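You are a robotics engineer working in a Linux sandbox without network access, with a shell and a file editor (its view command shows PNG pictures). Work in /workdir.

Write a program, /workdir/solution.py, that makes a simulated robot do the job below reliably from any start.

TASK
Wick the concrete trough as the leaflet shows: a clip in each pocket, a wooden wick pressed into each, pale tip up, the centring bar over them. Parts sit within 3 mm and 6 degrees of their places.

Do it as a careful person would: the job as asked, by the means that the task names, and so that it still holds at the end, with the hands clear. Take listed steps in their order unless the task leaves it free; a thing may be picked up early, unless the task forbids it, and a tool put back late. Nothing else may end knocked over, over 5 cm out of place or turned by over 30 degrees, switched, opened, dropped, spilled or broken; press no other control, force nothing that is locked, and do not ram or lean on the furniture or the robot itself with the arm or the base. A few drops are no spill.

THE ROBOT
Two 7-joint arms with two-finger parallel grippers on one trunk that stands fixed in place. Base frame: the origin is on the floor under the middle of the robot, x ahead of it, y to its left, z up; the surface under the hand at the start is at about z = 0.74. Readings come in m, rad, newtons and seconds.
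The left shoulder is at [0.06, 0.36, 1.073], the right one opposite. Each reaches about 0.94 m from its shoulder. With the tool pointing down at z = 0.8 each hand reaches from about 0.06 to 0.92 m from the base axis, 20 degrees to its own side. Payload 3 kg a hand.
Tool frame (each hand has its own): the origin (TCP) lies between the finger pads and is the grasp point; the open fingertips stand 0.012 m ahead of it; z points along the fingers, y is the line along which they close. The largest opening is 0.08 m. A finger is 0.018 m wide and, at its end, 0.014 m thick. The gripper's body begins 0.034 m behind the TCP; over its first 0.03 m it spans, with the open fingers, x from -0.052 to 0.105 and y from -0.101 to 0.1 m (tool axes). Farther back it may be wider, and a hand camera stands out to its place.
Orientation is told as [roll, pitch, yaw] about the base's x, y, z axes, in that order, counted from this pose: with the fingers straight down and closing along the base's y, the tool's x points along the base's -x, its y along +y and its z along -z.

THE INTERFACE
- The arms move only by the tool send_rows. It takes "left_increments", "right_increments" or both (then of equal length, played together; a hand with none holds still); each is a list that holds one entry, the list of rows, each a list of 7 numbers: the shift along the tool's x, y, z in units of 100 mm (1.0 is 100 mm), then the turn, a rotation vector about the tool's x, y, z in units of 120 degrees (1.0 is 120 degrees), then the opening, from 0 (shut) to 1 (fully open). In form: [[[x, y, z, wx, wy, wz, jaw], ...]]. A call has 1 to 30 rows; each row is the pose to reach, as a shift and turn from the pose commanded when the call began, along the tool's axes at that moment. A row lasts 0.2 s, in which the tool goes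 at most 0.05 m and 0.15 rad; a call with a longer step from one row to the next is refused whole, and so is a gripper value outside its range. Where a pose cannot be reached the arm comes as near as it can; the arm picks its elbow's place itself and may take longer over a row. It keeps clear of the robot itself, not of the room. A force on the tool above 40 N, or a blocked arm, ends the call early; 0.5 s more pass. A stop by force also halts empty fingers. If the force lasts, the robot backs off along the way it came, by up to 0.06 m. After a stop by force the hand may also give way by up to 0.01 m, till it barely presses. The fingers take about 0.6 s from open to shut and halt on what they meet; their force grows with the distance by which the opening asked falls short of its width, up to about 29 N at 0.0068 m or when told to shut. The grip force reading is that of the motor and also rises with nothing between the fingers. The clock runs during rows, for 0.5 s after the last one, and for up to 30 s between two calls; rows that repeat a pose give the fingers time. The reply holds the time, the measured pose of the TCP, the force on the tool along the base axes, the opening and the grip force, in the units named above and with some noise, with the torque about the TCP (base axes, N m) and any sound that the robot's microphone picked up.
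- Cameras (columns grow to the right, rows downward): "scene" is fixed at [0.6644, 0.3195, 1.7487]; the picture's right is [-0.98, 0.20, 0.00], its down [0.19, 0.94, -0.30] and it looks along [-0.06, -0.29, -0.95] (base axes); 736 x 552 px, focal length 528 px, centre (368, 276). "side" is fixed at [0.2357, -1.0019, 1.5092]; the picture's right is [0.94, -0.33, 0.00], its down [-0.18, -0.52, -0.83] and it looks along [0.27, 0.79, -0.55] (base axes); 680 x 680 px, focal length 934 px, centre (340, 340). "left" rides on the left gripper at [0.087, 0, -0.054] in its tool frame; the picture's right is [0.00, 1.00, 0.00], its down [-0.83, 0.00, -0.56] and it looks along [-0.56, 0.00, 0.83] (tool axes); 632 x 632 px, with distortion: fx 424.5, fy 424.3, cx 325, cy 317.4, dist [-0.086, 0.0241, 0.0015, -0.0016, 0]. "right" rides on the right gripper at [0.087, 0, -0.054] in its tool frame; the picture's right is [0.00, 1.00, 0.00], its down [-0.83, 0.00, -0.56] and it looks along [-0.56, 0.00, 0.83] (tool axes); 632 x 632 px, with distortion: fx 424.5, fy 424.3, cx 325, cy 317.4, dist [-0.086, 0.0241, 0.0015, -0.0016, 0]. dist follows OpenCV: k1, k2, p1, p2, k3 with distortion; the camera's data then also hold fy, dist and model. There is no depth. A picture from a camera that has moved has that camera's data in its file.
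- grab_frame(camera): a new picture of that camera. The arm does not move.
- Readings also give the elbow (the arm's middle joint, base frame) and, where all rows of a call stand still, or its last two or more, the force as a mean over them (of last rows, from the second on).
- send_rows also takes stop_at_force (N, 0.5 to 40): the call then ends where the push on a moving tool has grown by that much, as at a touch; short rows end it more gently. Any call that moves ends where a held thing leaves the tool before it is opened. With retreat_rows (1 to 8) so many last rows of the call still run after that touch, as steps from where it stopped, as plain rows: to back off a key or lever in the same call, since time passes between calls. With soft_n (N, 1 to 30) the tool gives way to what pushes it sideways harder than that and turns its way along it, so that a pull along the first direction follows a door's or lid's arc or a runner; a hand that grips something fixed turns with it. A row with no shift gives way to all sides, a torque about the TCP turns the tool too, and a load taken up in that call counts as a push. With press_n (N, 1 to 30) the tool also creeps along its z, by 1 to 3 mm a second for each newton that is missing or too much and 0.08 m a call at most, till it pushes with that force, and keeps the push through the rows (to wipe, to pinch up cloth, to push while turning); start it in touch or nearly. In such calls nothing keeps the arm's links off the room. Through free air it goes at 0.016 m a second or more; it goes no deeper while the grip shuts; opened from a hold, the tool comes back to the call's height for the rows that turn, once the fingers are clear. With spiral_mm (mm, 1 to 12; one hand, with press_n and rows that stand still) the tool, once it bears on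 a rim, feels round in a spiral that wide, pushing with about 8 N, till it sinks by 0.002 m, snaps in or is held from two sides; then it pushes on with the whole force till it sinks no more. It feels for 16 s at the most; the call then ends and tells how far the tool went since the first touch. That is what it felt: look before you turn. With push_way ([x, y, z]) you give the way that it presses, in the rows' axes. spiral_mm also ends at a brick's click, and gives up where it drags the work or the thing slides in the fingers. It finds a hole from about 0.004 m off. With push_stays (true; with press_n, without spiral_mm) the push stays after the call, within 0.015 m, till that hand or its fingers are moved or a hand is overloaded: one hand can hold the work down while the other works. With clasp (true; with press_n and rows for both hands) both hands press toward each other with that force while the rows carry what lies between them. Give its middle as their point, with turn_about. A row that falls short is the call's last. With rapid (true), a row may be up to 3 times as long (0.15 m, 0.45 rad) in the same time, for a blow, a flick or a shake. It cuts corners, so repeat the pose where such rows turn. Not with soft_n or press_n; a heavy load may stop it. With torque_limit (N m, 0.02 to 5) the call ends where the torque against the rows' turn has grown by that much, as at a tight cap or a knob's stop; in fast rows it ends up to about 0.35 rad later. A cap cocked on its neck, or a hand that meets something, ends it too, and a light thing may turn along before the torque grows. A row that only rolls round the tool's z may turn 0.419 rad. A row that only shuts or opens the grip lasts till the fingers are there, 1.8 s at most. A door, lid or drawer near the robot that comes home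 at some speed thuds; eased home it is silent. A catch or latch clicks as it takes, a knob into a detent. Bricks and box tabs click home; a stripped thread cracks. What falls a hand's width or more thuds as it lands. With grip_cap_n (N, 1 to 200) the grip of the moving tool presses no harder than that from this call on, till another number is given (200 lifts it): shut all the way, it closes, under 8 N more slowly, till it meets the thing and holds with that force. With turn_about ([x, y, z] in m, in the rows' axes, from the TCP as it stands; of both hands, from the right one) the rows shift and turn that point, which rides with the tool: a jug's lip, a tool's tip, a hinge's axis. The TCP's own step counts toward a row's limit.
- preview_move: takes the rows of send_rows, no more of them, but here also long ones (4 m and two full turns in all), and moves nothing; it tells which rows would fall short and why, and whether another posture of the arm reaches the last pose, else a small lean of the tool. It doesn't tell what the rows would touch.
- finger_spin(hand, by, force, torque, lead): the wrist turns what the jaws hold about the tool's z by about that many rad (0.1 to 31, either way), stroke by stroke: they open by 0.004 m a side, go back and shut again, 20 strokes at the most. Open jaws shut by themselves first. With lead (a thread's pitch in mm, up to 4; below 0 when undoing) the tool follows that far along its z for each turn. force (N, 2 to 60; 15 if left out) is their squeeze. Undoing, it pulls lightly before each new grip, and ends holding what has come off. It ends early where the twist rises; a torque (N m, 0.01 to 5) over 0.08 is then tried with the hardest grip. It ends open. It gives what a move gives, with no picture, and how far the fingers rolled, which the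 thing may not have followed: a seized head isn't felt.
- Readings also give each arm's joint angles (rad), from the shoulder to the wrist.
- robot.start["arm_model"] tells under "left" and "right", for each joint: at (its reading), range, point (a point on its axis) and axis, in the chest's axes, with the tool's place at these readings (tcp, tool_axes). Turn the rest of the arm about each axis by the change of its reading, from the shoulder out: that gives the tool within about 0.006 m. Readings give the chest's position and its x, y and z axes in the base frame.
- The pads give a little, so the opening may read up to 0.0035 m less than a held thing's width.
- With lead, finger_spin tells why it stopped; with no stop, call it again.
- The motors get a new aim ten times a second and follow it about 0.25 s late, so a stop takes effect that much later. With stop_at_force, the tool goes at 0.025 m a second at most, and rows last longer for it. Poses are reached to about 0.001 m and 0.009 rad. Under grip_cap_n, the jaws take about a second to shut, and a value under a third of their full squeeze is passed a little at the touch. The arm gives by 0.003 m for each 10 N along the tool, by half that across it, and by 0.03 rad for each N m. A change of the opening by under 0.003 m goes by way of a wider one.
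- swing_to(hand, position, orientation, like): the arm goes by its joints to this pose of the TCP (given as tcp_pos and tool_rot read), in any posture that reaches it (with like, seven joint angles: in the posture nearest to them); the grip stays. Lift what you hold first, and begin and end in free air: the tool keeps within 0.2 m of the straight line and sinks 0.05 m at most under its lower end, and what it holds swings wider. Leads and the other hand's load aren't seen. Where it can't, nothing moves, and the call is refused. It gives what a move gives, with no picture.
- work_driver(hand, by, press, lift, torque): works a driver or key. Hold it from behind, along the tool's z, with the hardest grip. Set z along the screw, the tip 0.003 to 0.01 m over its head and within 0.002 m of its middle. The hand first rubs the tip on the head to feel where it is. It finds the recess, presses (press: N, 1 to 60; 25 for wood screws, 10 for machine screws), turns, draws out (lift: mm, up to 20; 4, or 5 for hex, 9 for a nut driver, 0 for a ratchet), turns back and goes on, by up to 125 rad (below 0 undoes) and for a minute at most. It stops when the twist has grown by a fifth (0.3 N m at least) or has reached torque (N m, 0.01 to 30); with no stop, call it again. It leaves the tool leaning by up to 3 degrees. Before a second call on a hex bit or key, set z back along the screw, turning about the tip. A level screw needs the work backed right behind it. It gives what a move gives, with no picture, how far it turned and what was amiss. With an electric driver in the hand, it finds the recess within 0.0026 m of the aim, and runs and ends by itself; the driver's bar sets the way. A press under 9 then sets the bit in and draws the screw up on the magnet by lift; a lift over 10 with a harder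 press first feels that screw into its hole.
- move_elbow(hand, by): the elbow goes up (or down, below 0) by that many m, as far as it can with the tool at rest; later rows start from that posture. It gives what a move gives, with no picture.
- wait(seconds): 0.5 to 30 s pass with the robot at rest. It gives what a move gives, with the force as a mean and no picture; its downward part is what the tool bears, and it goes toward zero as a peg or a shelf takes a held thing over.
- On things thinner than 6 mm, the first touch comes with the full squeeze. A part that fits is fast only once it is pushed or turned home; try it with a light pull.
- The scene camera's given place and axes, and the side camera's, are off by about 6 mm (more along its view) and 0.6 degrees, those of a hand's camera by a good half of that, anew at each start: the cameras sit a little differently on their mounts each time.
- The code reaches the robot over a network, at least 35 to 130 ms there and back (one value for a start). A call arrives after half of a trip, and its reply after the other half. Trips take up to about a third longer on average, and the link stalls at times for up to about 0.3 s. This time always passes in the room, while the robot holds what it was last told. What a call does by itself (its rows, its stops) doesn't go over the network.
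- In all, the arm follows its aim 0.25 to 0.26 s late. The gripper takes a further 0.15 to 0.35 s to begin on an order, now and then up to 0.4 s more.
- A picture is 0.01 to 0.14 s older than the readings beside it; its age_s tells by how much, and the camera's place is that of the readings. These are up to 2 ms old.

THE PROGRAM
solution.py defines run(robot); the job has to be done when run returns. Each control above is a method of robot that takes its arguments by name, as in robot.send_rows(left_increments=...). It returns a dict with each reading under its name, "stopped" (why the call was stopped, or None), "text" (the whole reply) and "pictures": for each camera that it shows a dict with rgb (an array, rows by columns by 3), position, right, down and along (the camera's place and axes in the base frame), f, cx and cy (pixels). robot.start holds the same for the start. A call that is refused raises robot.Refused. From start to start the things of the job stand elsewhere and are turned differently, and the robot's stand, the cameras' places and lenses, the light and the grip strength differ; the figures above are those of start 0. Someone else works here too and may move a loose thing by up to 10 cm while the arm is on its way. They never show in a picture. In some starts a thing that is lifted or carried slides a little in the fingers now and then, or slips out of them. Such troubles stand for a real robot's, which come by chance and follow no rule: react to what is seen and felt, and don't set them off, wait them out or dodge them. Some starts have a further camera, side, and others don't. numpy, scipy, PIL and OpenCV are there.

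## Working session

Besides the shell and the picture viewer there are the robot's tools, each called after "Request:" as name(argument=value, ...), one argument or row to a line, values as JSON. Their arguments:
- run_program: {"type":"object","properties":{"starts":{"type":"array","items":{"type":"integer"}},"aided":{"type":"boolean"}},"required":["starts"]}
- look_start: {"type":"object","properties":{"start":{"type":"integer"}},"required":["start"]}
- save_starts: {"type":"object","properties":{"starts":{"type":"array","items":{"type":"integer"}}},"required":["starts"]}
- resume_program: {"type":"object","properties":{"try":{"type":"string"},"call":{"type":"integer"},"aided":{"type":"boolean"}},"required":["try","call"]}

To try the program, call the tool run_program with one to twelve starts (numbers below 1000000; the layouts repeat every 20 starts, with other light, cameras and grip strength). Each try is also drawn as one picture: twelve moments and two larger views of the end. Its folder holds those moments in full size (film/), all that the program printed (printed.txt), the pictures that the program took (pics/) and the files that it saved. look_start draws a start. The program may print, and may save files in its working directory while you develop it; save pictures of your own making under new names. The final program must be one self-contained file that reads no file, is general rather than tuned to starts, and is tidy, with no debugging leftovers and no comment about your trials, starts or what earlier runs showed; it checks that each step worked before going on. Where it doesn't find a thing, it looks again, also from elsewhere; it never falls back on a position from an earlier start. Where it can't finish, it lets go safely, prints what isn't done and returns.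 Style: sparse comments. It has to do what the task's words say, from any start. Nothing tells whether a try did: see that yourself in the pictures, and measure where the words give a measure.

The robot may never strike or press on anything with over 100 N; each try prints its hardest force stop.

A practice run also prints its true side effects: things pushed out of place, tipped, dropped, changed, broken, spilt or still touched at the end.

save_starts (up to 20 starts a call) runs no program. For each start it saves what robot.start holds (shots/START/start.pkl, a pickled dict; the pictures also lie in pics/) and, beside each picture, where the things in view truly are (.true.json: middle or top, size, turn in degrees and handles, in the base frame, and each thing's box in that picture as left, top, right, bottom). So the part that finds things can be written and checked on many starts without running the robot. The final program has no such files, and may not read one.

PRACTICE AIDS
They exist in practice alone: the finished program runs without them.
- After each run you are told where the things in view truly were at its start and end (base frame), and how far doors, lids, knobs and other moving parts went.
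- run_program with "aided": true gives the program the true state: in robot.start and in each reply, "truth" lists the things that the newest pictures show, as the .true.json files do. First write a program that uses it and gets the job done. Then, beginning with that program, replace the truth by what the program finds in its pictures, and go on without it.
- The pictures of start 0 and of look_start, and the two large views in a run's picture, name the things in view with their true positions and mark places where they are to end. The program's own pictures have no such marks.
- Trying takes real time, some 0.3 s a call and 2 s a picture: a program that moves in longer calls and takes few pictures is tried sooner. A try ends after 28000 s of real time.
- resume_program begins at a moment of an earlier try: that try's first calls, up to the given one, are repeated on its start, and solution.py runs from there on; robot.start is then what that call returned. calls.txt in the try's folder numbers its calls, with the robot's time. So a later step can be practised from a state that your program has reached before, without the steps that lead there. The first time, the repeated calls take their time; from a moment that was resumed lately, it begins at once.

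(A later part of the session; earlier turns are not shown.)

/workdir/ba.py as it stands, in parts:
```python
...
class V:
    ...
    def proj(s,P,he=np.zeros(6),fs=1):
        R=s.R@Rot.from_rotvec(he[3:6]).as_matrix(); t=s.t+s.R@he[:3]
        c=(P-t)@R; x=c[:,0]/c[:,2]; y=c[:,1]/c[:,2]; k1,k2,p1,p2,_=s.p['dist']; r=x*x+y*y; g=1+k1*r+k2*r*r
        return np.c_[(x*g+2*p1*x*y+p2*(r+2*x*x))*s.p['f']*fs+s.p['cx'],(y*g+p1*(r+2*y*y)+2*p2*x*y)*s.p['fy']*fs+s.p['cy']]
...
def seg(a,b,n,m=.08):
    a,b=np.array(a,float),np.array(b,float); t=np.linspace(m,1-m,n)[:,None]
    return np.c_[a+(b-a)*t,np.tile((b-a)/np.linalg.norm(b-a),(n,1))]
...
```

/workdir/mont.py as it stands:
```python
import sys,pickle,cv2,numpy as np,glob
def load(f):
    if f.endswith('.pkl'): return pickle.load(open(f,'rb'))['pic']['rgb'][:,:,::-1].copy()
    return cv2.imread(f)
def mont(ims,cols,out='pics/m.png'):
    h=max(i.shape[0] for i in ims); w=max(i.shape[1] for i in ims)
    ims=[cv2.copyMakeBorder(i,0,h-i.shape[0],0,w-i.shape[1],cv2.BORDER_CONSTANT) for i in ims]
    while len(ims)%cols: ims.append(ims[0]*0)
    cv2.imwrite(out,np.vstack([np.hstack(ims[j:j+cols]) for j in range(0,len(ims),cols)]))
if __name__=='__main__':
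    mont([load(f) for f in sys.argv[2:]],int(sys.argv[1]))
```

Request:
run_program(
  starts=[0],
  aided=true,
)

```text
start 0: the program ran to its end; ended at 95 s after 142 calls; force stops 0; side effects: none; picture: runs/005_start0/film.png
truly, at the start (base frame, m): concrete trough middle [0.652, 0.044, 0.763], turned 83.0 degrees; wick clip middle [0.687, 0.4, 0.751], turned 28.0 degrees; wick clip middle [0.67, 0.263, 0.751], turned 58.0 degrees; wick clip middle [0.755, 0.143, 0.751], turned 106.0 degrees; centring bar middle [0.487, -0.25, 0.748], turned -131.0 degrees; wooden wick middle [0.698, -0.217, 0.781], turned -87.0 degrees; wooden wick middle [0.7, -0.267, 0.781], turned -87.0 degrees; wooden wick middle [0.703, -0.317, 0.781], turned -87.0 degrees; wick block middle [0.702, -0.267, 0.753], turned -87.0 degrees; leaflet middle [0.953, -0.069, 0.873], turned -95.0 degrees
truly, at the end (base frame, m): concrete trough middle [0.711, -0.008, 0.763], turned 85.0 degrees; wick clip middle [0.687, 0.4, 0.751], turned 28.0 degrees; wick clip middle [0.67, 0.263, 0.751], turned 58.0 degrees; wick clip middle [0.755, 0.143, 0.751], turned 106.0 degrees; centring bar middle [0.487, -0.25, 0.748], turned -131.0 degrees; wooden wick middle [0.698, -0.217, 0.781], turned -87.0 degrees; wooden wick middle [0.7, -0.267, 0.781], turned -87.0 degrees; wooden wick middle [0.703, -0.317, 0.781], turned -87.0 degrees; wick block middle [0.702, -0.267, 0.753], turned -87.0 degrees
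```

```bash
cd /workdir; cat > t4.py <<'E'
from ba import *
import glob
R='runs/005_start0/'
log=pickle.load(open(R+'log.pkl','rb')); last=None
for tag,c,t,m,q in log:
    if tag!=last: print('\n'+tag,end=': '); last=tag
    print('%.1f,%.1f,%.1f>%.1f,%.1f,%.1f'%(*(c*1e3),*(t*1e3)),end=' | ')
print(); print(np.std([l[2]-l[3] for l in log],0)*1e3)
CM=Rot.from_matrix(np.array([[0,1,0],[-.8274,0,-.5616],[-.5616,0,.8274]]).T).as_matrix()
ims=[]
for n,a in (('h0',0),('h1',1)):
    v=V(R+n+'.pkl'); l=V(R+n+'l.pkl'); Rt=l.R@CM.T; t=l.t-Rt@[.0869,0,-.0537]; k=2
    X,Y=np.meshgrid(np.arange(-200,200,1/k)/1e3,np.arange(-260,40,1/k)/1e3); P=t+X.reshape(-1,1)*Rt[:,a]+Y.reshape(-1,1)*Rt[:,2]
    uv=v.proj(P).astype(np.float32).reshape(*X.shape,2); im=cv2.convertScaleAbs(cv2.remap(v.rgb[:,:,::-1],uv[...,0],uv[...,1],cv2.INTER_CUBIC),alpha=1.4)
    im[::20*k,::3]=(0,0,255); im[::3,::20*k]=(0,0,255); im[260*k]=im[:,200*k]=(255,0,0); ims.append(im)
mont(ims,2)
# rigid relation camera frame <-> readings
D=[]
for f in glob.glob('runs/00[24]_start0/*.pkl'):
    d=pickle.load(open(f,'rb')); v=V(d['pic']); D.append((v.t,v.R@CM.T,d['last'][d['side']+'_tcp_pos']))
def res(x): return np.array([Rot.from_rotvec(x[:3]).apply(t-Rt@([.0869,0,-.0537]+x[6:9]))+x[3:6]-m for t,Rt,m in D]).ravel()*1e3
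r=least_squares(res,np.zeros(9)); print((r.x*1e3).round(2),r.fun.reshape(-1,3).std(0))
E
python3 t4.py
```

```text
small0: 0.3,0.0,0.0>-0.2,0.1,-0.5 | 0.6,0.0,0.0>0.5,-0.1,-0.5 | 0.9,0.0,0.0>0.4,-0.1,-0.4 | 1.2,0.0,0.0>1.0,0.2,0.0 | 1.5,0.0,0.0>1.0,0.3,0.0 | 1.8,0.0,0.0>2.2,-0.2,0.0 | 2.1,0.0,0.0>2.2,-0.2,0.0 | 2.4,0.0,0.0>2.2,-0.2,0.0 | 2.1,0.0,0.0>2.2,-0.2,0.0 | 1.8,0.0,0.0>2.2,-0.2,0.0 | 1.5,0.0,0.0>2.2,-0.2,0.0 | 1.2,0.0,0.0>1.2,1.2,-0.2 | 0.9,0.0,0.0>1.1,1.2,-0.2 | 0.6,0.0,0.0>1.1,0.2,0.1 | 0.3,0.0,0.0>0.3,0.5,0.1 | 0.0,0.0,0.0>0.4,0.5,0.1 | 
small1: 0.0,0.3,0.0>0.4,0.5,0.1 | 0.0,0.6,0.0>0.4,0.5,0.1 | 0.0,0.9,0.0>0.5,1.5,-0.1 | 0.0,1.2,0.0>0.5,1.4,-0.1 | 0.0,1.5,0.0>-0.4,2.5,0.1 | 0.0,1.8,0.0>-0.4,2.4,0.1 | 0.0,2.1,0.0>-0.4,2.4,0.1 | 0.0,2.4,0.0>-0.4,2.4,0.1 | 0.0,2.1,0.0>-0.4,2.4,0.1 | 0.0,1.8,0.0>-0.5,2.7,0.9 | 0.0,1.5,0.0>-0.5,2.7,0.9 | 0.0,1.2,0.0>-0.5,2.3,0.4 | 0.0,0.9,0.0>-0.7,1.7,0.4 | 0.0,0.6,0.0>-0.5,1.3,-0.4 | 0.0,0.3,0.0>-0.5,1.3,-0.4 | 0.0,0.0,0.0>-0.5,1.3,-0.4 | 
back: 0.2,0.2,0.0>-0.2,0.9,-0.6 | 0.4,0.4,0.0>0.5,1.1,-0.2 | 0.6,0.6,0.0>-0.0,1.4,0.3 | 0.8,0.8,0.0>0.9,1.3,-0.4 | 1.0,1.0,0.0>0.4,0.6,-0.1 | 1.2,1.2,0.0>0.4,3.3,-0.4 | 1.4,1.4,0.0>0.8,3.3,-0.5 | 1.6,1.6,0.0>0.7,3.6,0.5 | 1.8,1.8,0.0>0.8,4.2,0.1 | 2.0,2.0,0.0>1.4,2.6,0.2 | 2.2,2.2,0.0>1.8,2.8,0.4 | 2.4,2.4,0.0>2.6,3.6,-0.1 | 
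dither: 2.2,2.2,0.0>2.1,3.2,0.3 | 2.0,2.0,0.0>1.5,3.1,0.5 | 1.8,1.8,0.0>2.5,2.4,-0.2 | 1.6,1.6,0.0>0.8,3.3,0.2 | 1.4,1.4,0.0>1.0,2.7,0.3 | 1.2,1.2,0.0>1.5,1.6,-0.5 | 1.0,1.0,0.0>0.6,1.9,0.3 | 0.8,0.8,0.0>0.7,1.7,0.1 | 0.6,0.6,0.0>0.6,2.1,-0.0 | 0.4,0.4,0.0>0.3,1.4,0.2 | 0.2,0.2,0.0>-0.3,1.2,0.1 | 0.0,0.0,0.0>-0.3,0.6,-1.0 | 
down: 0.0,0.0,-1.0>-0.3,0.6,-1.0 | 0.0,0.0,-2.0>-0.2,0.6,-1.9 | 0.0,0.0,-3.0>-0.2,0.4,-2.6 | 0.0,0.0,-4.0>-0.3,0.7,-3.9 | 0.0,0.0,-5.0>-0.1,0.7,-5.1 | 0.0,0.0,-6.0>-0.4,0.4,-5.8 | 0.0,0.0,-7.0>-0.3,0.6,-7.0 | 0.0,0.0,-8.0>-0.3,0.6,-6.9 | 0.0,0.0,-9.0>-0.2,0.7,-9.3 | 0.0,0.0,-10.0>-0.3,0.7,-10.5 | 
[0.1464486  0.17380695 0.15506994]
[ 0.06 -0.2   0.02  0.46 -0.69 -0.31 -0.14 -0.01  0.28] [0.1572684  0.24907757 0.14203025]
```

View /workdir/pics/m.png

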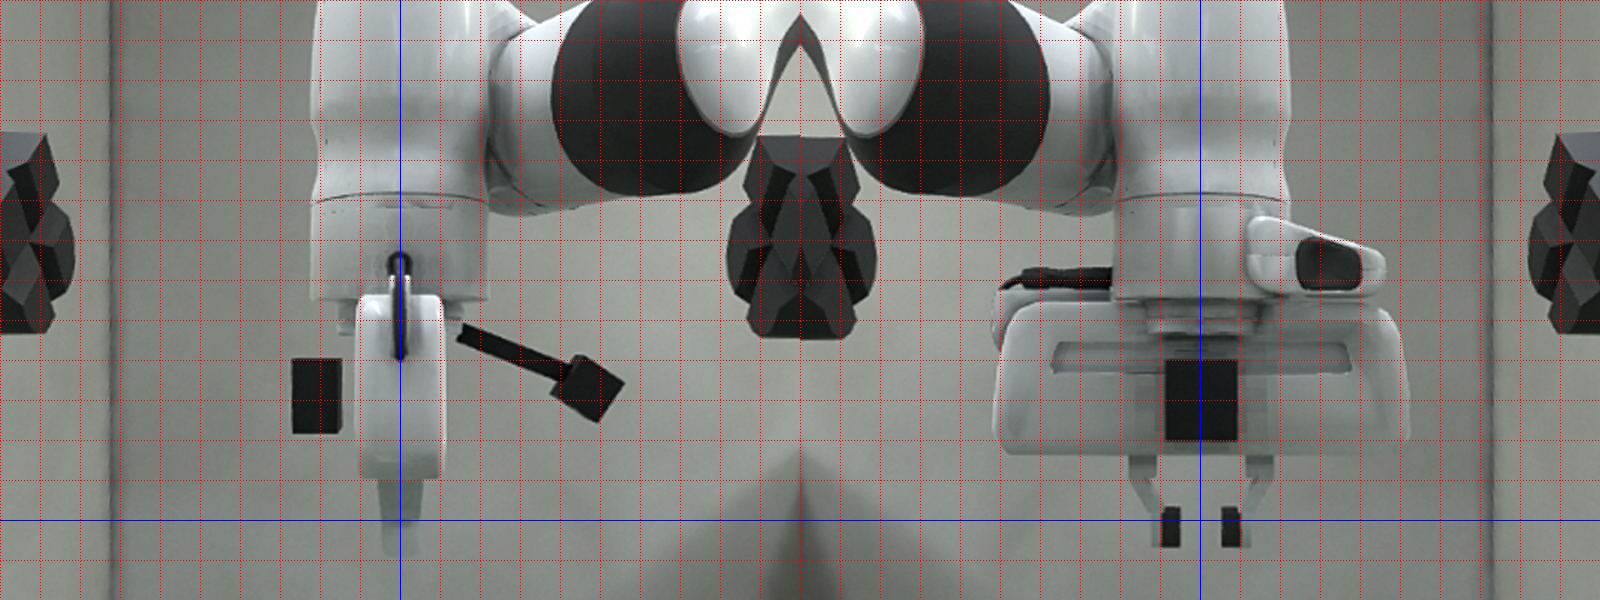

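```bash
mkdir -p /workdir/src; cd /workdir; cat > src/a_geometry.py <<'E'
"""Wick the concrete trough: a clip in each pocket, a wick pressed into each clip, the centring bar on top.

Parts are found by colour and measured by fitting their edges in the hand cameras, whose mounts are first
calibrated on the trough. Poses are 4 x 4 matrices in metres; shapes are written in millimetres.
"""
from itertools import product

import cv2
import numpy as np
from scipy import ndimage
from scipy.spatial.transform import Rotation

MM = 1e-3
DEG = np.pi / 180
TABLE = 0.74
UP = np.array([0.0, 0.0, 1.0])
WORK_AREA = (0.2, 1.1, -0.75, 0.75)


class Setback(Exception):
    """A step did not work and may be tried again."""


# ---------------------------------------------------------------- geometry

def pose(position=(0, 0, 0), turn=(0, 0, 0)):
    out = np.eye(4)
    out[:3, :3] = turn if np.ndim(turn) == 2 else cv2.Rodrigues(np.array(turn, float))[0]
    out[:3, 3] = position
    return out


def inv(a):
    return pose(-a[:3, :3].T @ a[:3, 3], a[:3, :3].T)


def apply(a, points):
    return np.asarray(points) @ a[:3, :3].T + a[:3, 3]


def shifted(a, by):
    return pose(a[:3, 3] + by, a[:3, :3])


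def rotvec(a):
    return Rotation.from_matrix(a[:3, :3]).as_rotvec()


def norm(v):
    return np.linalg.norm(v, axis=-1)


def unit(v):
    return v / (norm(v)[..., None] + 1e-12)


def distance(a, b):
    return norm(a[:3, 3] - b[:3, 3])


def heading(v):
    return np.arctan2(v[1], v[0])


def lean(a):
    return np.arccos(np.clip(a[2, 2], -1, 1))


def wrap(angle, middle=0.0):
    return (angle - middle + np.pi) % (2 * np.pi) - np.pi + middle


def on_table(x, y, yaw=0.0):
    return pose((x, y, TABLE), (0, 0, yaw))


HALF_TURN = pose(turn=(0, 0, np.pi))
TOOL_DOWN = pose(turn=(0, np.pi, 0))
CAMERA = pose((0.0868, 0, -0.0536), (0, -0.5963, 0)) @ pose(turn=(0, 0, np.pi / 2))


def tool_pose(position, yaw=0.0, tilt=(0, 0, 0)):
    return pose(position, tilt) @ pose(turn=(0, 0, yaw)) @ TOOL_DOWN


def yaw_and_tilt(tool):
    back = -tool[:3, 2]
    tilt = unit(np.cross(UP, back)) * np.arccos(np.clip(back[2], -1, 1))
    return heading(-(pose(turn=-tilt) @ tool)[:3, 0]), tilt


class Boxes:
    """A solid made of oriented boxes."""

    def __init__(self, frames=(), halves=()):
        self.frames = np.reshape(frames, (-1, 4, 4))
        self.halves = np.reshape(halves, (-1, 3))

    def __add__(self, other):
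        return Boxes(np.concatenate([self.frames, other.frames]), np.concatenate([self.halves, other.halves]))

    def at(self, place):
        return Boxes(place @ self.frames, self.halves)

    def grown(self, by):
        return Boxes(self.frames, self.halves + by)

    def corners(self):
        signs = np.array(list(product((-1, 1), repeat=3)))
        return [apply(frame, signs * half) for frame, half in zip(self.frames, self.halves)]

    def local(self, points):
        return (np.reshape(points, (1, -1, 3)) - self.frames[:, None, :3, 3]) @ self.frames[:, :3, :3]

    def contain(self, points):
        return (np.abs(self.local(points)) < self.halves[:, None]).all(2).any(0)

    def hide(self, points, eye):
        start = self.local(eye)
        way = self.local(points) - start + 1e-12
        a, b = (-self.halves[:, None] - start) / way, (self.halves[:, None] - start) / way
        enter, leave = np.minimum(a, b).max(2), np.maximum(a, b).min(2)
        return ((enter < leave) & (enter < 1) & (enter > 0)).any(0)

    def gap(self, other):
        """Least separation from another solid by the separating axis test; below 0 they overlap."""
        n, m = len(self.halves), len(other.halves)
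        if not n or not m:
            return np.inf
        a = np.broadcast_to(self.frames[:, None, :3, :3].swapaxes(2, 3), (n, m, 3, 3))
        b = np.broadcast_to(other.frames[None, :, :3, :3].swapaxes(2, 3), (n, m, 3, 3))
        crossed = np.cross(a[:, :, :, None], b[:, :, None]).reshape(n, m, 9, 3)
        axes = np.concatenate([a, b, unit(crossed + 1e-7 * UP)], 2)
        between = other.frames[None, :, :3, 3] - self.frames[:, None, :3, 3]
        apart = np.abs((axes * between[:, :, None]).sum(3))
        apart -= (np.abs(axes @ a.swapaxes(2, 3)) * self.halves[:, None, None]).sum(3)
        apart -= (np.abs(axes @ b.swapaxes(2, 3)) * other.halves[None, :, None]).sum(3)
        return apart.max(2).min()


def span(extent):
    return sorted(extent) if np.ndim(extent) else (-extent, extent)


def box(x, y, z):
    """Each extent is a (from, to) pair or a half width."""
    ends = np.array([span(x), span(y), span(z)]) * MM
    return Boxes(pose(ends.mean(1)), (ends[:, 1] - ends[:, 0]) / 2)


def union(solids):
    return sum(solids, Boxes())


def line(a, b, count, inset=0.0):
    """Edge samples, each a point and a direction."""
    a, b = np.array(a) * MM, np.array(b) * MM
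    way = unit(b - a)
    points = np.linspace(a + way * inset * MM, b - way * inset * MM, 2 * count + 1)[1::2]
    return np.hstack([points, np.tile(way, (count, 1))])


def ring(x, y, z, along, across, inset=0.0):
    x, y = span(x), span(y)
    return np.vstack([line((x[0], v, z), (x[1], v, z), along, inset) for v in y]
                     + [line((u, y[0], z), (u, y[1], z), across, inset) for u in x])


def posts(x, y, z, count):
    return np.vstack([line((u, v, z[0]), (u, v, z[1]), count) for u in span(x) for v in span(y)])


def fingers(opening):
    half = opening / 2 / MM
    return union(box(8.8, (s * half, s * (half + 13.4)), (-6, 11.5))
                 + box(10, (s * (half + 6), s * (half + 20)), (-15, -6))
                 + box(10.5, (s * (half + 10), s * (half + 26)), (-36, -15)) for s in (-1, 1))


HAND_BODY = (box(21, 103, (-125, -34)) + box((-53, -20), 18, (-83, -45)) + box(45, 45, (-290, -92))
             + box(30, (0, 95), (-155, -110)) + box((20, 85), 7, (-100, -68))
             + box(15, 14, (-28, 0)).at(CAMERA))


def hand_solid(tool, opening):
    return (HAND_BODY + fingers(opening)).at(tool)


E
cat > src/c_view.py <<'E'
# ---------------------------------------------------------------- pictures

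class View:
    """One picture with its camera. Hand cameras share their arm's calibrated mount."""

    def __init__(self, picture, arm=None):
        self.rgb = np.asarray(picture['rgb'], np.float32)
        axes = np.column_stack([picture['right'], picture['down'], picture['along']])
        self.given = pose(picture['position'], Rotation.from_matrix(axes).as_matrix())
        self.focal = np.array([picture['f'], picture.get('fy', picture['f'])])
        self.centre = np.array([picture['cx'], picture['cy']])
        self.lens = np.array(picture.get('dist', np.zeros(5)), float)
        self.size = np.array(self.rgb.shape[1::-1])
        self.arm = arm
        self.tool = self.given @ inv(CAMERA)
        self.fingers = fingers(arm.width).at(self.tool) if arm else Boxes()
        self.tones = np.log(cv2.GaussianBlur(self.rgb, (0, 0), 0.7) + 12)
        red, green, blue = cv2.split(np.log(cv2.GaussianBlur(self.rgb, (0, 0), 0.9) + 4))
        tint = np.dstack([red - green, red - blue])
        self.mat_tint = arm.mat_tint if arm else None
        if self.mat_tint is None:
            greenish = (green - red > 0.12) & (2 * green - red - blue > 0.25)
            self.mat_tint = np.median(tint[greenish], 0) if greenish.any() else np.array([-0.25, -0.1])
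        self.redness, warmth = cv2.split((tint - self.mat_tint).astype(np.float32))
        self.colour = np.select([self.redness < 0.11, self.redness > 0.72, warmth > 0.55], [MAT, BROWN, WOOD], GREY)

    @property
    def camera(self):
        return self.given @ self.arm.mount if self.arm else self.given

    def project(self, points, camera=None):
        local = apply(inv(self.camera if camera is None else camera), points)
        depth = np.maximum(local[..., 2], 1e-3)
        x, y = np.clip(local[..., 0] / depth, -9, 9), np.clip(local[..., 1] / depth, -9, 9)
        k1, k2, p1, p2 = self.lens[:4]
        r = np.minimum(x * x + y * y, 2)
        radial = 1 + r * (k1 + r * k2)
        bent = np.stack([x * radial + 2 * p1 * x * y + p2 * (r + 2 * x * x),
                         y * radial + 2 * p2 * x * y + p1 * (r + 2 * y * y)], -1)
        return bent * self.focal + self.centre

    def to_plane(self, pixels, z):
        bent = (np.reshape(pixels, (-1, 1, 2)) - self.centre) / self.focal
        flat = cv2.undistortPoints(bent, np.eye(3), self.lens)[:, 0]
        rays = np.column_stack([flat, np.ones(len(flat))]) @ self.camera[:3, :3].T
        return self.camera[:3, 3] + rays * (z - self.camera[2, 3]) / np.minimum(rays[:, 2:], -1e-3)

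    def frames(self, pixels, border=4):
        return ((pixels > border) & (pixels < self.size - 1 - border)).all(-1)

    def sees(self, points, cover=Boxes()):
        hidden = (self.fingers + cover).hide(points, self.camera[:3, 3])
        return self.frames(self.project(points)) & ~hidden

    def colour_at(self, points, cover=Boxes()):
        """The colour class seen at each point, or UNSEEN."""
        known = np.where(self.outline(self.fingers.grown(4 * MM)), UNSEEN, self.colour)
        pixels = self.project(points)
        u, v = np.clip(np.rint(pixels), 0, self.size - 1).astype(int).T
        return np.where(self.frames(pixels, 0) & ~cover.hide(points, self.camera[:3, 3]), known[v, u], UNSEEN)

    def outline(self, solid):
        mask = np.zeros(self.colour.shape, np.uint8)
        for corners in solid.corners():
            points = np.linspace(corners[:, None], corners[None], 5).reshape(-1, 3)
            points = points[apply(inv(self.camera), points)[:, 2] > 0.02]
            if len(points):
                cv2.fillConvexPoly(mask, cv2.convexHull(np.rint(self.project(points)).astype(np.int32)), 1)
        return mask > 0

    def trace(self, edges, place):
        """Pixels and picture normals of edge samples."""
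        pixels = self.project(apply(place, edges[:, :3]))
        along = unit(self.project(apply(place, edges[:, :3] + edges[:, 3:] * 1e-4)) - pixels)
        return pixels, along[:, ::-1] * (-1, 1)

    def nearest_edges(self, pixels, normals, reach):
        """Offsets along the normals to the best edge within reach, and whether there is one."""
        steps = np.arange(-reach - 1, reach + 1.1, 0.5)
        profile = sample(self.tones, pixels[:, None] + steps[:, None] * normals[:, None], cv2.INTER_CUBIC)
        slope = norm(profile[:, 2:] - profile[:, :-2])
        before, here, after = slope[:, :-2], slope[:, 1:-1], slope[:, 2:]
        steps = steps[2:-2]
        peaks = (here >= before) & (here > after) & (here > 0.04)
        merit = peaks * np.sqrt(np.minimum(here, 0.3)) * np.exp(-0.7 * (steps / reach) ** 2)
        best = np.arange(len(pixels)), merit.argmax(1)
        bend = np.minimum(before[best] - 2 * here[best] + after[best], -1e-6)
        return steps[best[1]] + np.clip(0.25 * (before[best] - after[best]) / bend, -0.5, 0.5), merit[best] > 0


def sample(image, pixels, method=cv2.INTER_LINEAR):
    return cv2.remap(image, pixels.astype(np.float32), None, method, borderMode=cv2.BORDER_REPLICATE)


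def nudge(step):
    return pose(step[:3], step[3:])


def slack(x, y, z, roll, pitch, yaw):
    """How far a fit may stray from its guess, in mm and degrees along the part's own axes."""
    return np.array([x * MM, y * MM, z * MM, roll * DEG, pitch * DEG, yaw * DEG])


STANDING = slack(20, 20, 0.5, 0.05, 0.05, 10)
ANYHOW = slack(20, 20, 20, 20, 20, 20)
MOUNT_SLACK = slack(4, 4, 4, 0.4, 0.4, 0.4)


def visible_edges(shape, place, view, cover):
    solid = shape.solid.grown(-0.25 * MM).at(place) + cover
    return shape.edges[view.sees(apply(place, shape.edges[:, :3]), solid)]


def fit(shape, guess, views, freedom=STANDING, reaches=(12, 8, 5, 3, 2, 2), cover=Boxes(), calibrate=None):
    """Move a shape until its edges lie on the pictures' edges; with calibrate, that arm's mount moves too."""
    place = guess
    spread = np.concatenate([freedom, MOUNT_SLACK]) if calibrate else freedom
    probes = [nudge(step) for step in np.eye(6) * 1e-5]
    for reach in reaches:
        slopes, misses = [np.zeros((0, len(spread)))], [np.zeros(0)]
        for view in views:
            edges = visible_edges(shape, place, view, cover)
            if not len(edges):
                continue
            pixels, normals = view.trace(edges, place)
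            offsets, found = view.nearest_edges(pixels, normals, reach)
            moved = [view.project(apply(place @ probe, edges[:, :3])) for probe in probes]
            if calibrate:
                moved += [view.project(apply(place, edges[:, :3]), view.camera @ probe) for probe in probes]
            slopes.append((((np.array(moved) - pixels) * normals).sum(2).T / 1e-5)[found])
            misses.append(offsets[found])
        slope, miss = np.vstack(slopes) * spread, np.concatenate(misses)
        strays = [inv(guess) @ place] + ([calibrate.mount] if calibrate else [])
        strayed = np.concatenate([np.r_[stray[:3, 3], rotvec(stray)] for stray in strays]) / spread
        step = np.zeros(len(spread))
        for scale in np.geomspace(reach, max(0.35, reach / 6), 6):
            weighted = slope.T / (1 + ((miss - slope @ step) / scale) ** 2) / max(1, reach / 2) ** 2
            step = np.linalg.solve(weighted @ slope + np.eye(len(step)), weighted @ miss - strayed)
        step *= spread
        place = place @ nudge(step[:6])
        if calibrate:
            calibrate.mount = calibrate.mount @ nudge(step[6:])
    return place


def support(shape, place, views, cover=Boxes(), within=1.0, least=0.25):
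    """The share of a shape's visible edges that the pictures show; at least that share of all is expected."""
    hits = total = 0
    for view in views:
        edges = visible_edges(shape, place, view, cover)
        if len(edges):
            offsets, found = view.nearest_edges(*view.trace(edges, place), 2 * within)
            hits += (found & (np.abs(offsets) < within)).sum()
            total += len(edges)
    return hits / max(total, least * len(shape.edges))


E
cat > t5.py <<'E'
from ba import *
R='runs/002_start0/'
pR=pickle.load(open('heR.pkl','rb'))
vs=[V(R+n+'.pkl') for n in 'leaf leaf0 leaf1 block0 block1'.split()]
def ml(p,i):
    a=p['a']; f=(p['fy'],p['fz']); t=(p['ty_'],p['tz_'])
    return place(np.vstack([seg((-a,*f),(a,*f),40),seg((-a,*t),(a,*t),40)]+[seg((s*a,*f),(s*a,*t),30) for s in(-1,1)]),p['x'],p['y'],p['yaw'],.739)
p=dict(pR,x=952.4,y=-68.2,yaw=-95,a=210,fy=-96,fz=2,ty_=25,tz_=265)
p=fit(vs,ml,p,'fy ty_ yaw'.split(),(40,30,20,10))
p=fit(vs,ml,p,'fy fz ty_ tz_ yaw a y'.split(),(5,3,2,2))
def ortho(v,he,o,ex,ey,r=20,k=12):
    g=(np.arange(2*r*k)/k-r)/1e3; X,Y=np.meshgrid(g,g); P=o+X.reshape(-1,1)*ex+Y.reshape(-1,1)*ey
    uv=v.proj(P,he).astype(np.float32).reshape(2*r*k,2*r*k,2); im=cv2.convertScaleAbs(cv2.remap(v.rgb[:,:,::-1],uv[...,0],uv[...,1],cv2.INTER_CUBIC),alpha=2.2)
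    for a in range(0,2*r*k,5*k): im[a,::3]=(0,0,255); im[::3,a]=(0,0,255)
    return im
ez=np.array([0,0,1.])
a=np.radians(pR['YAW']); ex=np.array([np.cos(a),np.sin(a),0]); ey=np.cross(ez,ex); o=np.array([pR['X'],pR['Y'],740+pR['H']-17])/1e3
ims=[ortho(V(R+'bar2.pkl'),pR['he'],o+ex*.11-ey*.014+ez*.01,ex,-ez),ortho(V(R+'bar0.pkl'),pR['he'],o+ex*.05+ez*.01,ey,-ez)]
a=np.radians(pR['yaw']); ex=np.array([np.cos(a),np.sin(a),0]); ey=np.cross(ez,ex); o=np.array([pR['x'],pR['y'],740+pR['h']])/1e3
ims+=[ortho(V('runs/004_start0/w1b.pkl'),pR['he'],o,ex,ey)]
mont(ims,3)
E
python3 t5.py
```

```text
{'fy': -92.72, 'ty_': 99.09, 'yaw': -95.39}
mad [2.49, 2.3, 3.13, 1.12, 0.98]
{'fy': -94.8, 'fz': 4.48, 'ty_': 93.33, 'tz_': 263.59, 'yaw': -95.34, 'a': 208.89, 'y': -69.11}
mad [0.27, 0.8, 0.84, 0.18, 0.61]
```

View /workdir/pics/m.png

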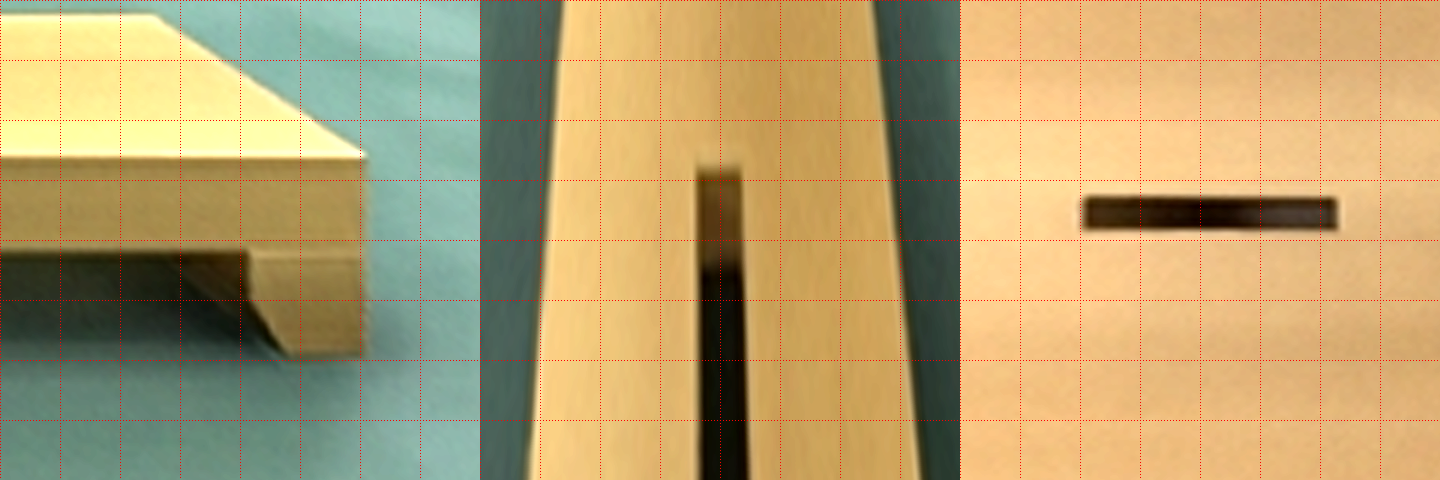

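```bash
cd /workdir; cat > src/b_shapes.py <<'E'
# ---------------------------------------------------------------- the parts

UNSEEN, MAT, GREY, WOOD, BROWN = range(5)


class Shape:
    """A part's solid and edges. The origin is the middle of its foot, with x along it and z up."""

    def __init__(self, name, colour, solid, edges, patch=None):
        self.name, self.colour, self.solid, self.edges = name, colour, solid, np.vstack(edges)
        self.patch = patch
        corners = np.vstack(solid.corners())
        self.middle = (corners.max(0) + corners.min(0)) / 2


PITCH, BLOCK_PITCH = 62, 50
RIM, FLOOR, POCKET_FLOOR = 46, 12.85, 7.3
CLIP_BASE, CLIP_TOP = 5, 22
WICK_PALE, WICK_TOP = 59, 66
BAR_UNDER, BAR_TOP = 9, 17
SLOT_FLOOR, BLOCK_TOP = 8, 26
PLACES = (-1, 0, 1)

TROUGH = Shape(
    'trough', GREY,
    box(107, 43, (0, FLOOR)) + union(box(103, (s * 37.1, s * 45.9), (0, RIM))
                                     + box((s * 101.1, s * 109.9), 40, (0, RIM)) for s in (-1, 1)),
    [ring(109.87, 45.87, RIM, 30, 12, 10), ring(101.15, 37.1, RIM, 30, 12, 6)]
    + [ring((k * PITCH - 13.64, k * PITCH + 13.64), 9.62, FLOOR, 5, 4, 1) for k in PLACES],
    patch=box(110, 46, (RIM, RIM)))
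BLOCK = Shape(
    'wick block', WOOD, box(80, 30, (0, BLOCK_TOP)),
    [ring(80, 30, BLOCK_TOP, 30, 14), ring(80, 30, 0, 10, 4)],
    patch=box(80, 30, (BLOCK_TOP, BLOCK_TOP)))
BAR = Shape(
    'centring bar', WOOD,
    box(120.8, 14, (BAR_UNDER, BAR_TOP)) + union(box((s * 111, s * 120.8), 14, (0, 10)) for s in (-1, 1)),
    [ring(120.8, 14, BAR_TOP, 60, 8), ring(120.8, 14, BAR_UNDER, 20, 0, 11), ring(120.8, 14, 0, 0, 4)]
    + [ring((k * PITCH - 12, k * PITCH + 12), 1.8, BAR_TOP, 10, 4, 0.8) for k in PLACES],
    patch=box(121, 14, (BAR_TOP, BAR_TOP)))
WICK = Shape(
    'wick', BROWN, box(9.5, 0.8, (0, WICK_TOP)),
    [posts(9.5, 0.8, (0, WICK_TOP), 22)] + [ring(9.5, 0.8, z, 8, 2, 0.7) for z in (0, WICK_PALE, WICK_TOP)])
CLIP = Shape(
    'clip', GREY, box(13, 9, (0, CLIP_BASE)) + box(12, 3.3, (CLIP_BASE - 1, CLIP_TOP)),
    [ring(12.9, 8.9, 0.2, 8, 6, 1), ring(12.9, 8.9, CLIP_BASE - 0.1, 12, 9, 1), posts(12.8, 8.8, (1, 4), 2),
     ring(12, 3.1, CLIP_BASE, 6, 0), posts(12, 3.3, (CLIP_BASE, CLIP_TOP), 7), ring(12, 3.5, CLIP_TOP, 12, 0)])
LEAFLET = Shape(
    'leaflet', GREY,
    box(210, (0, 10), (-4, 323)).at(pose((0, -0.095, 0.004), (-36 * DEG, 0, 0))) + box(210, (0, 97), (0, 130))
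    + box(210, (60, 97), (0, 215)),
    [line((-210, -95, 4), (210, -95, 4), 50), line((-210, 94, 264), (210, 94, 264), 20)]
    + [line((x, -95, 4), (x, 94, 264), 30) for x in (-210, 210)],
    patch=box(210, (-96, -46), (0, 0)))


def pocket_seat(trough, k):
    return trough @ pose((k * PITCH * MM, 0, POCKET_FLOOR * MM))


def clip_seat(clip):
    return clip @ pose((0, 0, CLIP_BASE * MM))


def rim_seat(trough):
    return trough @ pose((0, 0, (RIM - BAR_UNDER) * MM))


def block_seat(block, k):
    return block @ pose((k * BLOCK_PITCH * MM, 0, SLOT_FLOOR * MM))


E
cat > src/e_arm.py <<'E'
# ---------------------------------------------------------------- the arms

OPEN = 0.08
LONGEST_STRETCH = 0.708


class Arm:
    """One hand. Its pose is kept in the frame of its camera's places, which is steadier than the readings."""

    def __init__(self, robot, side):
        self.robot, self.side = robot, side
        self.sign = 1 if side == 'left' else -1
        self.shoulder = np.add(robot.start['chest position'], robot.start['arm_model'][side]['point'][0])
        self.mount, self.calibrated, self.mat_tint = np.eye(4), False, None
        self.offset, self.twist = np.zeros(3), np.eye(4)
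        self.reply = robot.start
        self.opening = OPEN
        self.load, self.in_hand = None, None
        self.adopt(robot.start['pictures'][side])

    @property
    def width(self):
        return self.reply[self.side + '_grip_width']

    @property
    def force(self):
        return np.array(self.reply[self.side + '_force'])

    @property
    def reading(self):
        turn = Rotation.from_euler('xyz', self.reply[self.side + '_tool_rot']).as_matrix()
        return pose(self.reply[self.side + '_tcp_pos'], turn) @ TOOL_DOWN

    @property
    def tool(self):
        return shifted(self.reading, self.offset) @ self.twist

    @property
    def held(self):
        return self.tool @ self.in_hand

    def adopt(self, picture):
        view = View(picture, self)
        self.offset = view.tool[:3, 3] - self.reading[:3, 3]
        self.twist = pose(turn=(inv(self.reading) @ view.tool)[:3, :3])
        return view

    def look(self):
        return self.adopt(self.robot.grab_frame(camera=self.side)['pictures'][self.side])

    def yaw(self, tool):
        """The tool's yaw, unwound to the range of the wrist."""
        return wrap(yaw_and_tilt(tool)[0], self.easy_yaw(tool[:3, 3]))

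    def easy_yaw(self, position):
        return heading(position - self.shoulder) - self.sign * 45 * DEG

    def strain(self, tool):
        """How awkward a pose is for the arm; infinite where it is out of reach."""
        back = tool[:3, 3] - 0.207 * tool[:3, 2] - self.shoulder
        along = back @ tool[:3, 2]
        stretch = np.hypot(along, norm(back - along * tool[:3, 2]) - 0.088)
        wound = abs(self.yaw(tool) - self.easy_yaw(tool[:3, 3]))
        if not 0.24 < stretch < LONGEST_STRETCH or wound > 150 * DEG:
            return np.inf
        return (max(0, stretch - 0.66, 0.3 - stretch) / 0.03) ** 2 + (wound / (110 * DEG)) ** 4

    def between(self, a, b, step, turn):
        """Poses from a to b, turning the way that the wrist allows."""
        first, last = (np.r_[p[:3, 3], self.yaw(p), yaw_and_tilt(p)[1]] for p in (a, b))
        change = last - first
        count = int(max(norm(change[:3]) / step, (abs(change[3]) + norm(change[4:])) / turn)) + 1
        return [tool_pose(v[:3], v[3], v[4:]) for v in np.linspace(first, last, count + 1)[1:]]

    def rows(self, poses, origin):
        steps = [inv(origin) @ p for p in poses]
        rows = [np.r_[s[:3, 3] * 10, rotvec(s) / (120 * DEG), self.opening / OPEN].tolist() for s in steps]
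        return {self.side + '_increments': [rows]}

    def play(self, poses, origin=None, **options):
        """Send one call. Rows count from the measured pose, so that each call also takes out the last error."""
        self.reply = self.robot.send_rows(**self.rows(poses, self.tool if origin is None else origin), **options)
        if self.load and self.opening == 0 and self.width < 0.6 * MM:
            name, self.load = self.load.name, None
            raise Setback(f'the {name} left the fingers')

    def follow(self, waypoints):
        step, turn = (0.028, 0.12) if self.load else (0.042, 0.135)
        origin = last = self.tool
        poses = []
        for waypoint in waypoints:
            poses += self.between(last, waypoint, step, turn) + [waypoint]
            last = waypoint
        poses.append(last)
        for chunk in np.array_split(np.array(poses), (len(poses) - 1) // 22 + 1):
            self.play(chunk, origin)
            origin = chunk[-1]
            if self.reply['stopped']:
                raise Setback(f'the {self.side} arm was stopped: {self.reply["stopped"]}')
            if distance(self.tool, origin) > 0.012 or norm(rotvec(inv(origin) @ self.tool)) > 0.06:
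                raise Setback(f'the {self.side} arm fell short')

    def can_follow(self, waypoints):
        origin = last = self.tool
        poses = []
        for waypoint in waypoints:
            poses += self.between(last, waypoint, 0.4, 1.0)
            last = waypoint
        return 'fall short' not in self.robot.preview_move(**self.rows(poses[:30], origin))['text']

    def set_jaws(self, opening, **options):
        self.opening = opening
        for _ in range(3):
            self.play([self.tool] * 3, **options)
            if opening == 0 or abs(self.width - opening) < 1.5 * MM:
                break

    def home_in(self, goal, point=(0, 0, 0), within=0.4 * MM, way=UP, tries=10):
        """Correct until a point of the tool is on the line through its goal; the joints stick and jump."""
        for attempt in range(tries):
            miss = apply(goal, point) - apply(self.tool, point)
            aside = miss - way * (miss @ way)
            turned = norm(rotvec(inv(goal) @ self.tool)) > 0.009
            if norm(aside) < within * (1 + 0.06 * attempt) and norm(miss) < 1.2 * MM and not turned:
                return
            rough = turned or norm(miss) > 1.2 * MM
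            self.play([goal if rough else shifted(self.tool, 0.8 * aside)] * 2)

    def feel(self, way, length, force, step=1 * MM):
        """Go on in a straight line until the push has grown by force; tell whether it has."""
        while length > 1e-5:
            part = min(length, 27 * step)
            rows = [shifted(self.tool, way * s) for s in np.linspace(0, part, int(np.ceil(part / step)) + 1)[1:]]
            self.play(rows + rows[-1:] * 2, stop_at_force=force)
            if self.reply['stopped'] or -self.force @ way > force:
                return True
            length -= part
        return False


E
cat > exp1.py <<'E'
import pickle
def look_pose(point, dist, yaw, tilt=0., aim=24*DEG):
    R=tool_pose((0,0,0),yaw)@pose(turn=(0,tilt,0))
    return shifted(R,point-apply(R,CAMERA[:3,3]+dist*np.array([-np.sin(aim),0,np.cos(aim)])))
def run(robot):
    L,R=Arm(robot,'left'),Arm(robot,'right'); log=[]; T={}
    def snap(a,tag,cam=None):
        r=robot.grab_frame(camera=cam or a.side); p=r['pictures'][cam or a.side]
        if not cam: a.adopt(p)
        log.append(dict(tag=tag,side=cam or a.side,pic=p,truth=r['truth'],reply={k:v for k,v in a.reply.items() if k not in('pictures','truth')})); return r['truth']
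    def get(tr,name): return [t for t in tr if t['name']==name]
    def over(a,g,z=.9): 
        z=max(z,g[2,3]); a.follow([shifted(a.tool,UP*max(0,z-a.tool[2,3])),shifted(g,UP*(z-g[2,3])),g])
    def park(a): over(a,tool_pose((.4,a.sign*.62,1.1),-a.sign*.7),1.0)
    def pick(a,c,yaw,z,w):
        g=min((tool_pose((c[0],c[1],z),yaw+k*np.pi) for k in(0,1)),key=a.strain); a.opening=w
        over(a,shifted(g,UP*.04)); return g
    def views(a,c,tag,d=.16):
        e=a.easy_yaw(np.array(c))+a.sign*.5
        for y in(-.9,0,.9):
            over(a,look_pose(np.array(c),d,e+y),.84); tr=snap(a,tag)
        return tr
    try:
        tr=[]
        for a in (L,R):
            a.follow([tool_pose((.4,a.sign*.2,1.15))]); tr+=snap(a,'survey')
            a.follow([tool_pose((.66,a.sign*.3,1.15),-a.sign*.6)]); tr+=snap(a,'survey')
            park(a); tr+=snap(a,'survey')
        tr+=snap(L,'scene','scene')
        t=get(tr,'concrete trough')[-1]
        for a in (R,L):
            c=np.array(t['centre']); e=heading(c-a.shoulder)
            for dist,y,tl in((.33,0,0),(.26,-1.2,0),(.2,-.5,-.25),(.24,.2,.25),(.22,1.,0)):
                g=look_pose(c,dist,e+a.sign*y,tl)
                while not np.isfinite(a.strain(g)): g=shifted(g,-.01*unit((c-a.shoulder)*[1,1,0]))
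                over(a,g); t=(get(snap(a,'calib'),'concrete trough') or [t])[0]; c=np.array(t['centre'])
            if a is R:
                for n in ('wick block','centring bar'):
                    b=get(tr,n)[-1]; views(a,b['centre'],n,.22)
                park(a)
        clips=list({tuple(c['centre']):c for c in get(tr,'wick clip')}.values()); clips.sort(key=lambda c:c['centre'][0])
        rng=np.random.default_rng(int(t['yaw'])+999)
        for i,c in enumerate(clips[:2]):
            L.opening=OPEN
            c=min(get(views(L,c['centre'],'clip'),'wick clip'),key=lambda u:norm(np.subtract(u['centre'],c['centre'])))
            g=pick(L,c['centre'],c['yaw']*DEG,.759,.035); snap(L,'pregrasp'); L.follow([g]); L.set_jaws(0); snap(L,'grasped')
            p=np.array([*c['centre'][:2],.80]) if i==0 else np.array([*t['centre'][:2],.825])+np.r_[rng.uniform(-.02,.02,2),0]
            over(L,pose(p,g[:3,:3]),.84); print('width',L.width); snap(L,'held')
            L.follow([pose(p,g[:3,:3])@pose(turn=[(.25,0,0),(0,.7,0),(.3,.4,0)][rng.integers(3)])]); L.set_jaws(.05); L.opening=OPEN
            print(get(views(L,[*p[:2],.755],'dropped',.17),'wick clip'))
    except Setback as e: print('SETBACK',e)
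    pickle.dump(log,open('log.pkl','wb'))
E
cat src/[a-e]_*.py exp1.py > solution.py; python3 -c "
from solution import *
print(CAMERA.round(4)); t=tool_pose((1,2,3),2.5,(.2,.1,0)); print(yaw_and_tilt(t)); print(box(1,1,1).gap(box((3,5),1,1)))"
```

```text
[[ 0.     -0.8274 -0.5616  0.0868]
 [ 1.      0.      0.      0.    ]
 [ 0.     -0.5616  0.8274 -0.0536]
 [ 0.      0.      0.      1.    ]]
(np.float64(2.5), array([ 0.2,  0.1, -0. ]))
0.002
```

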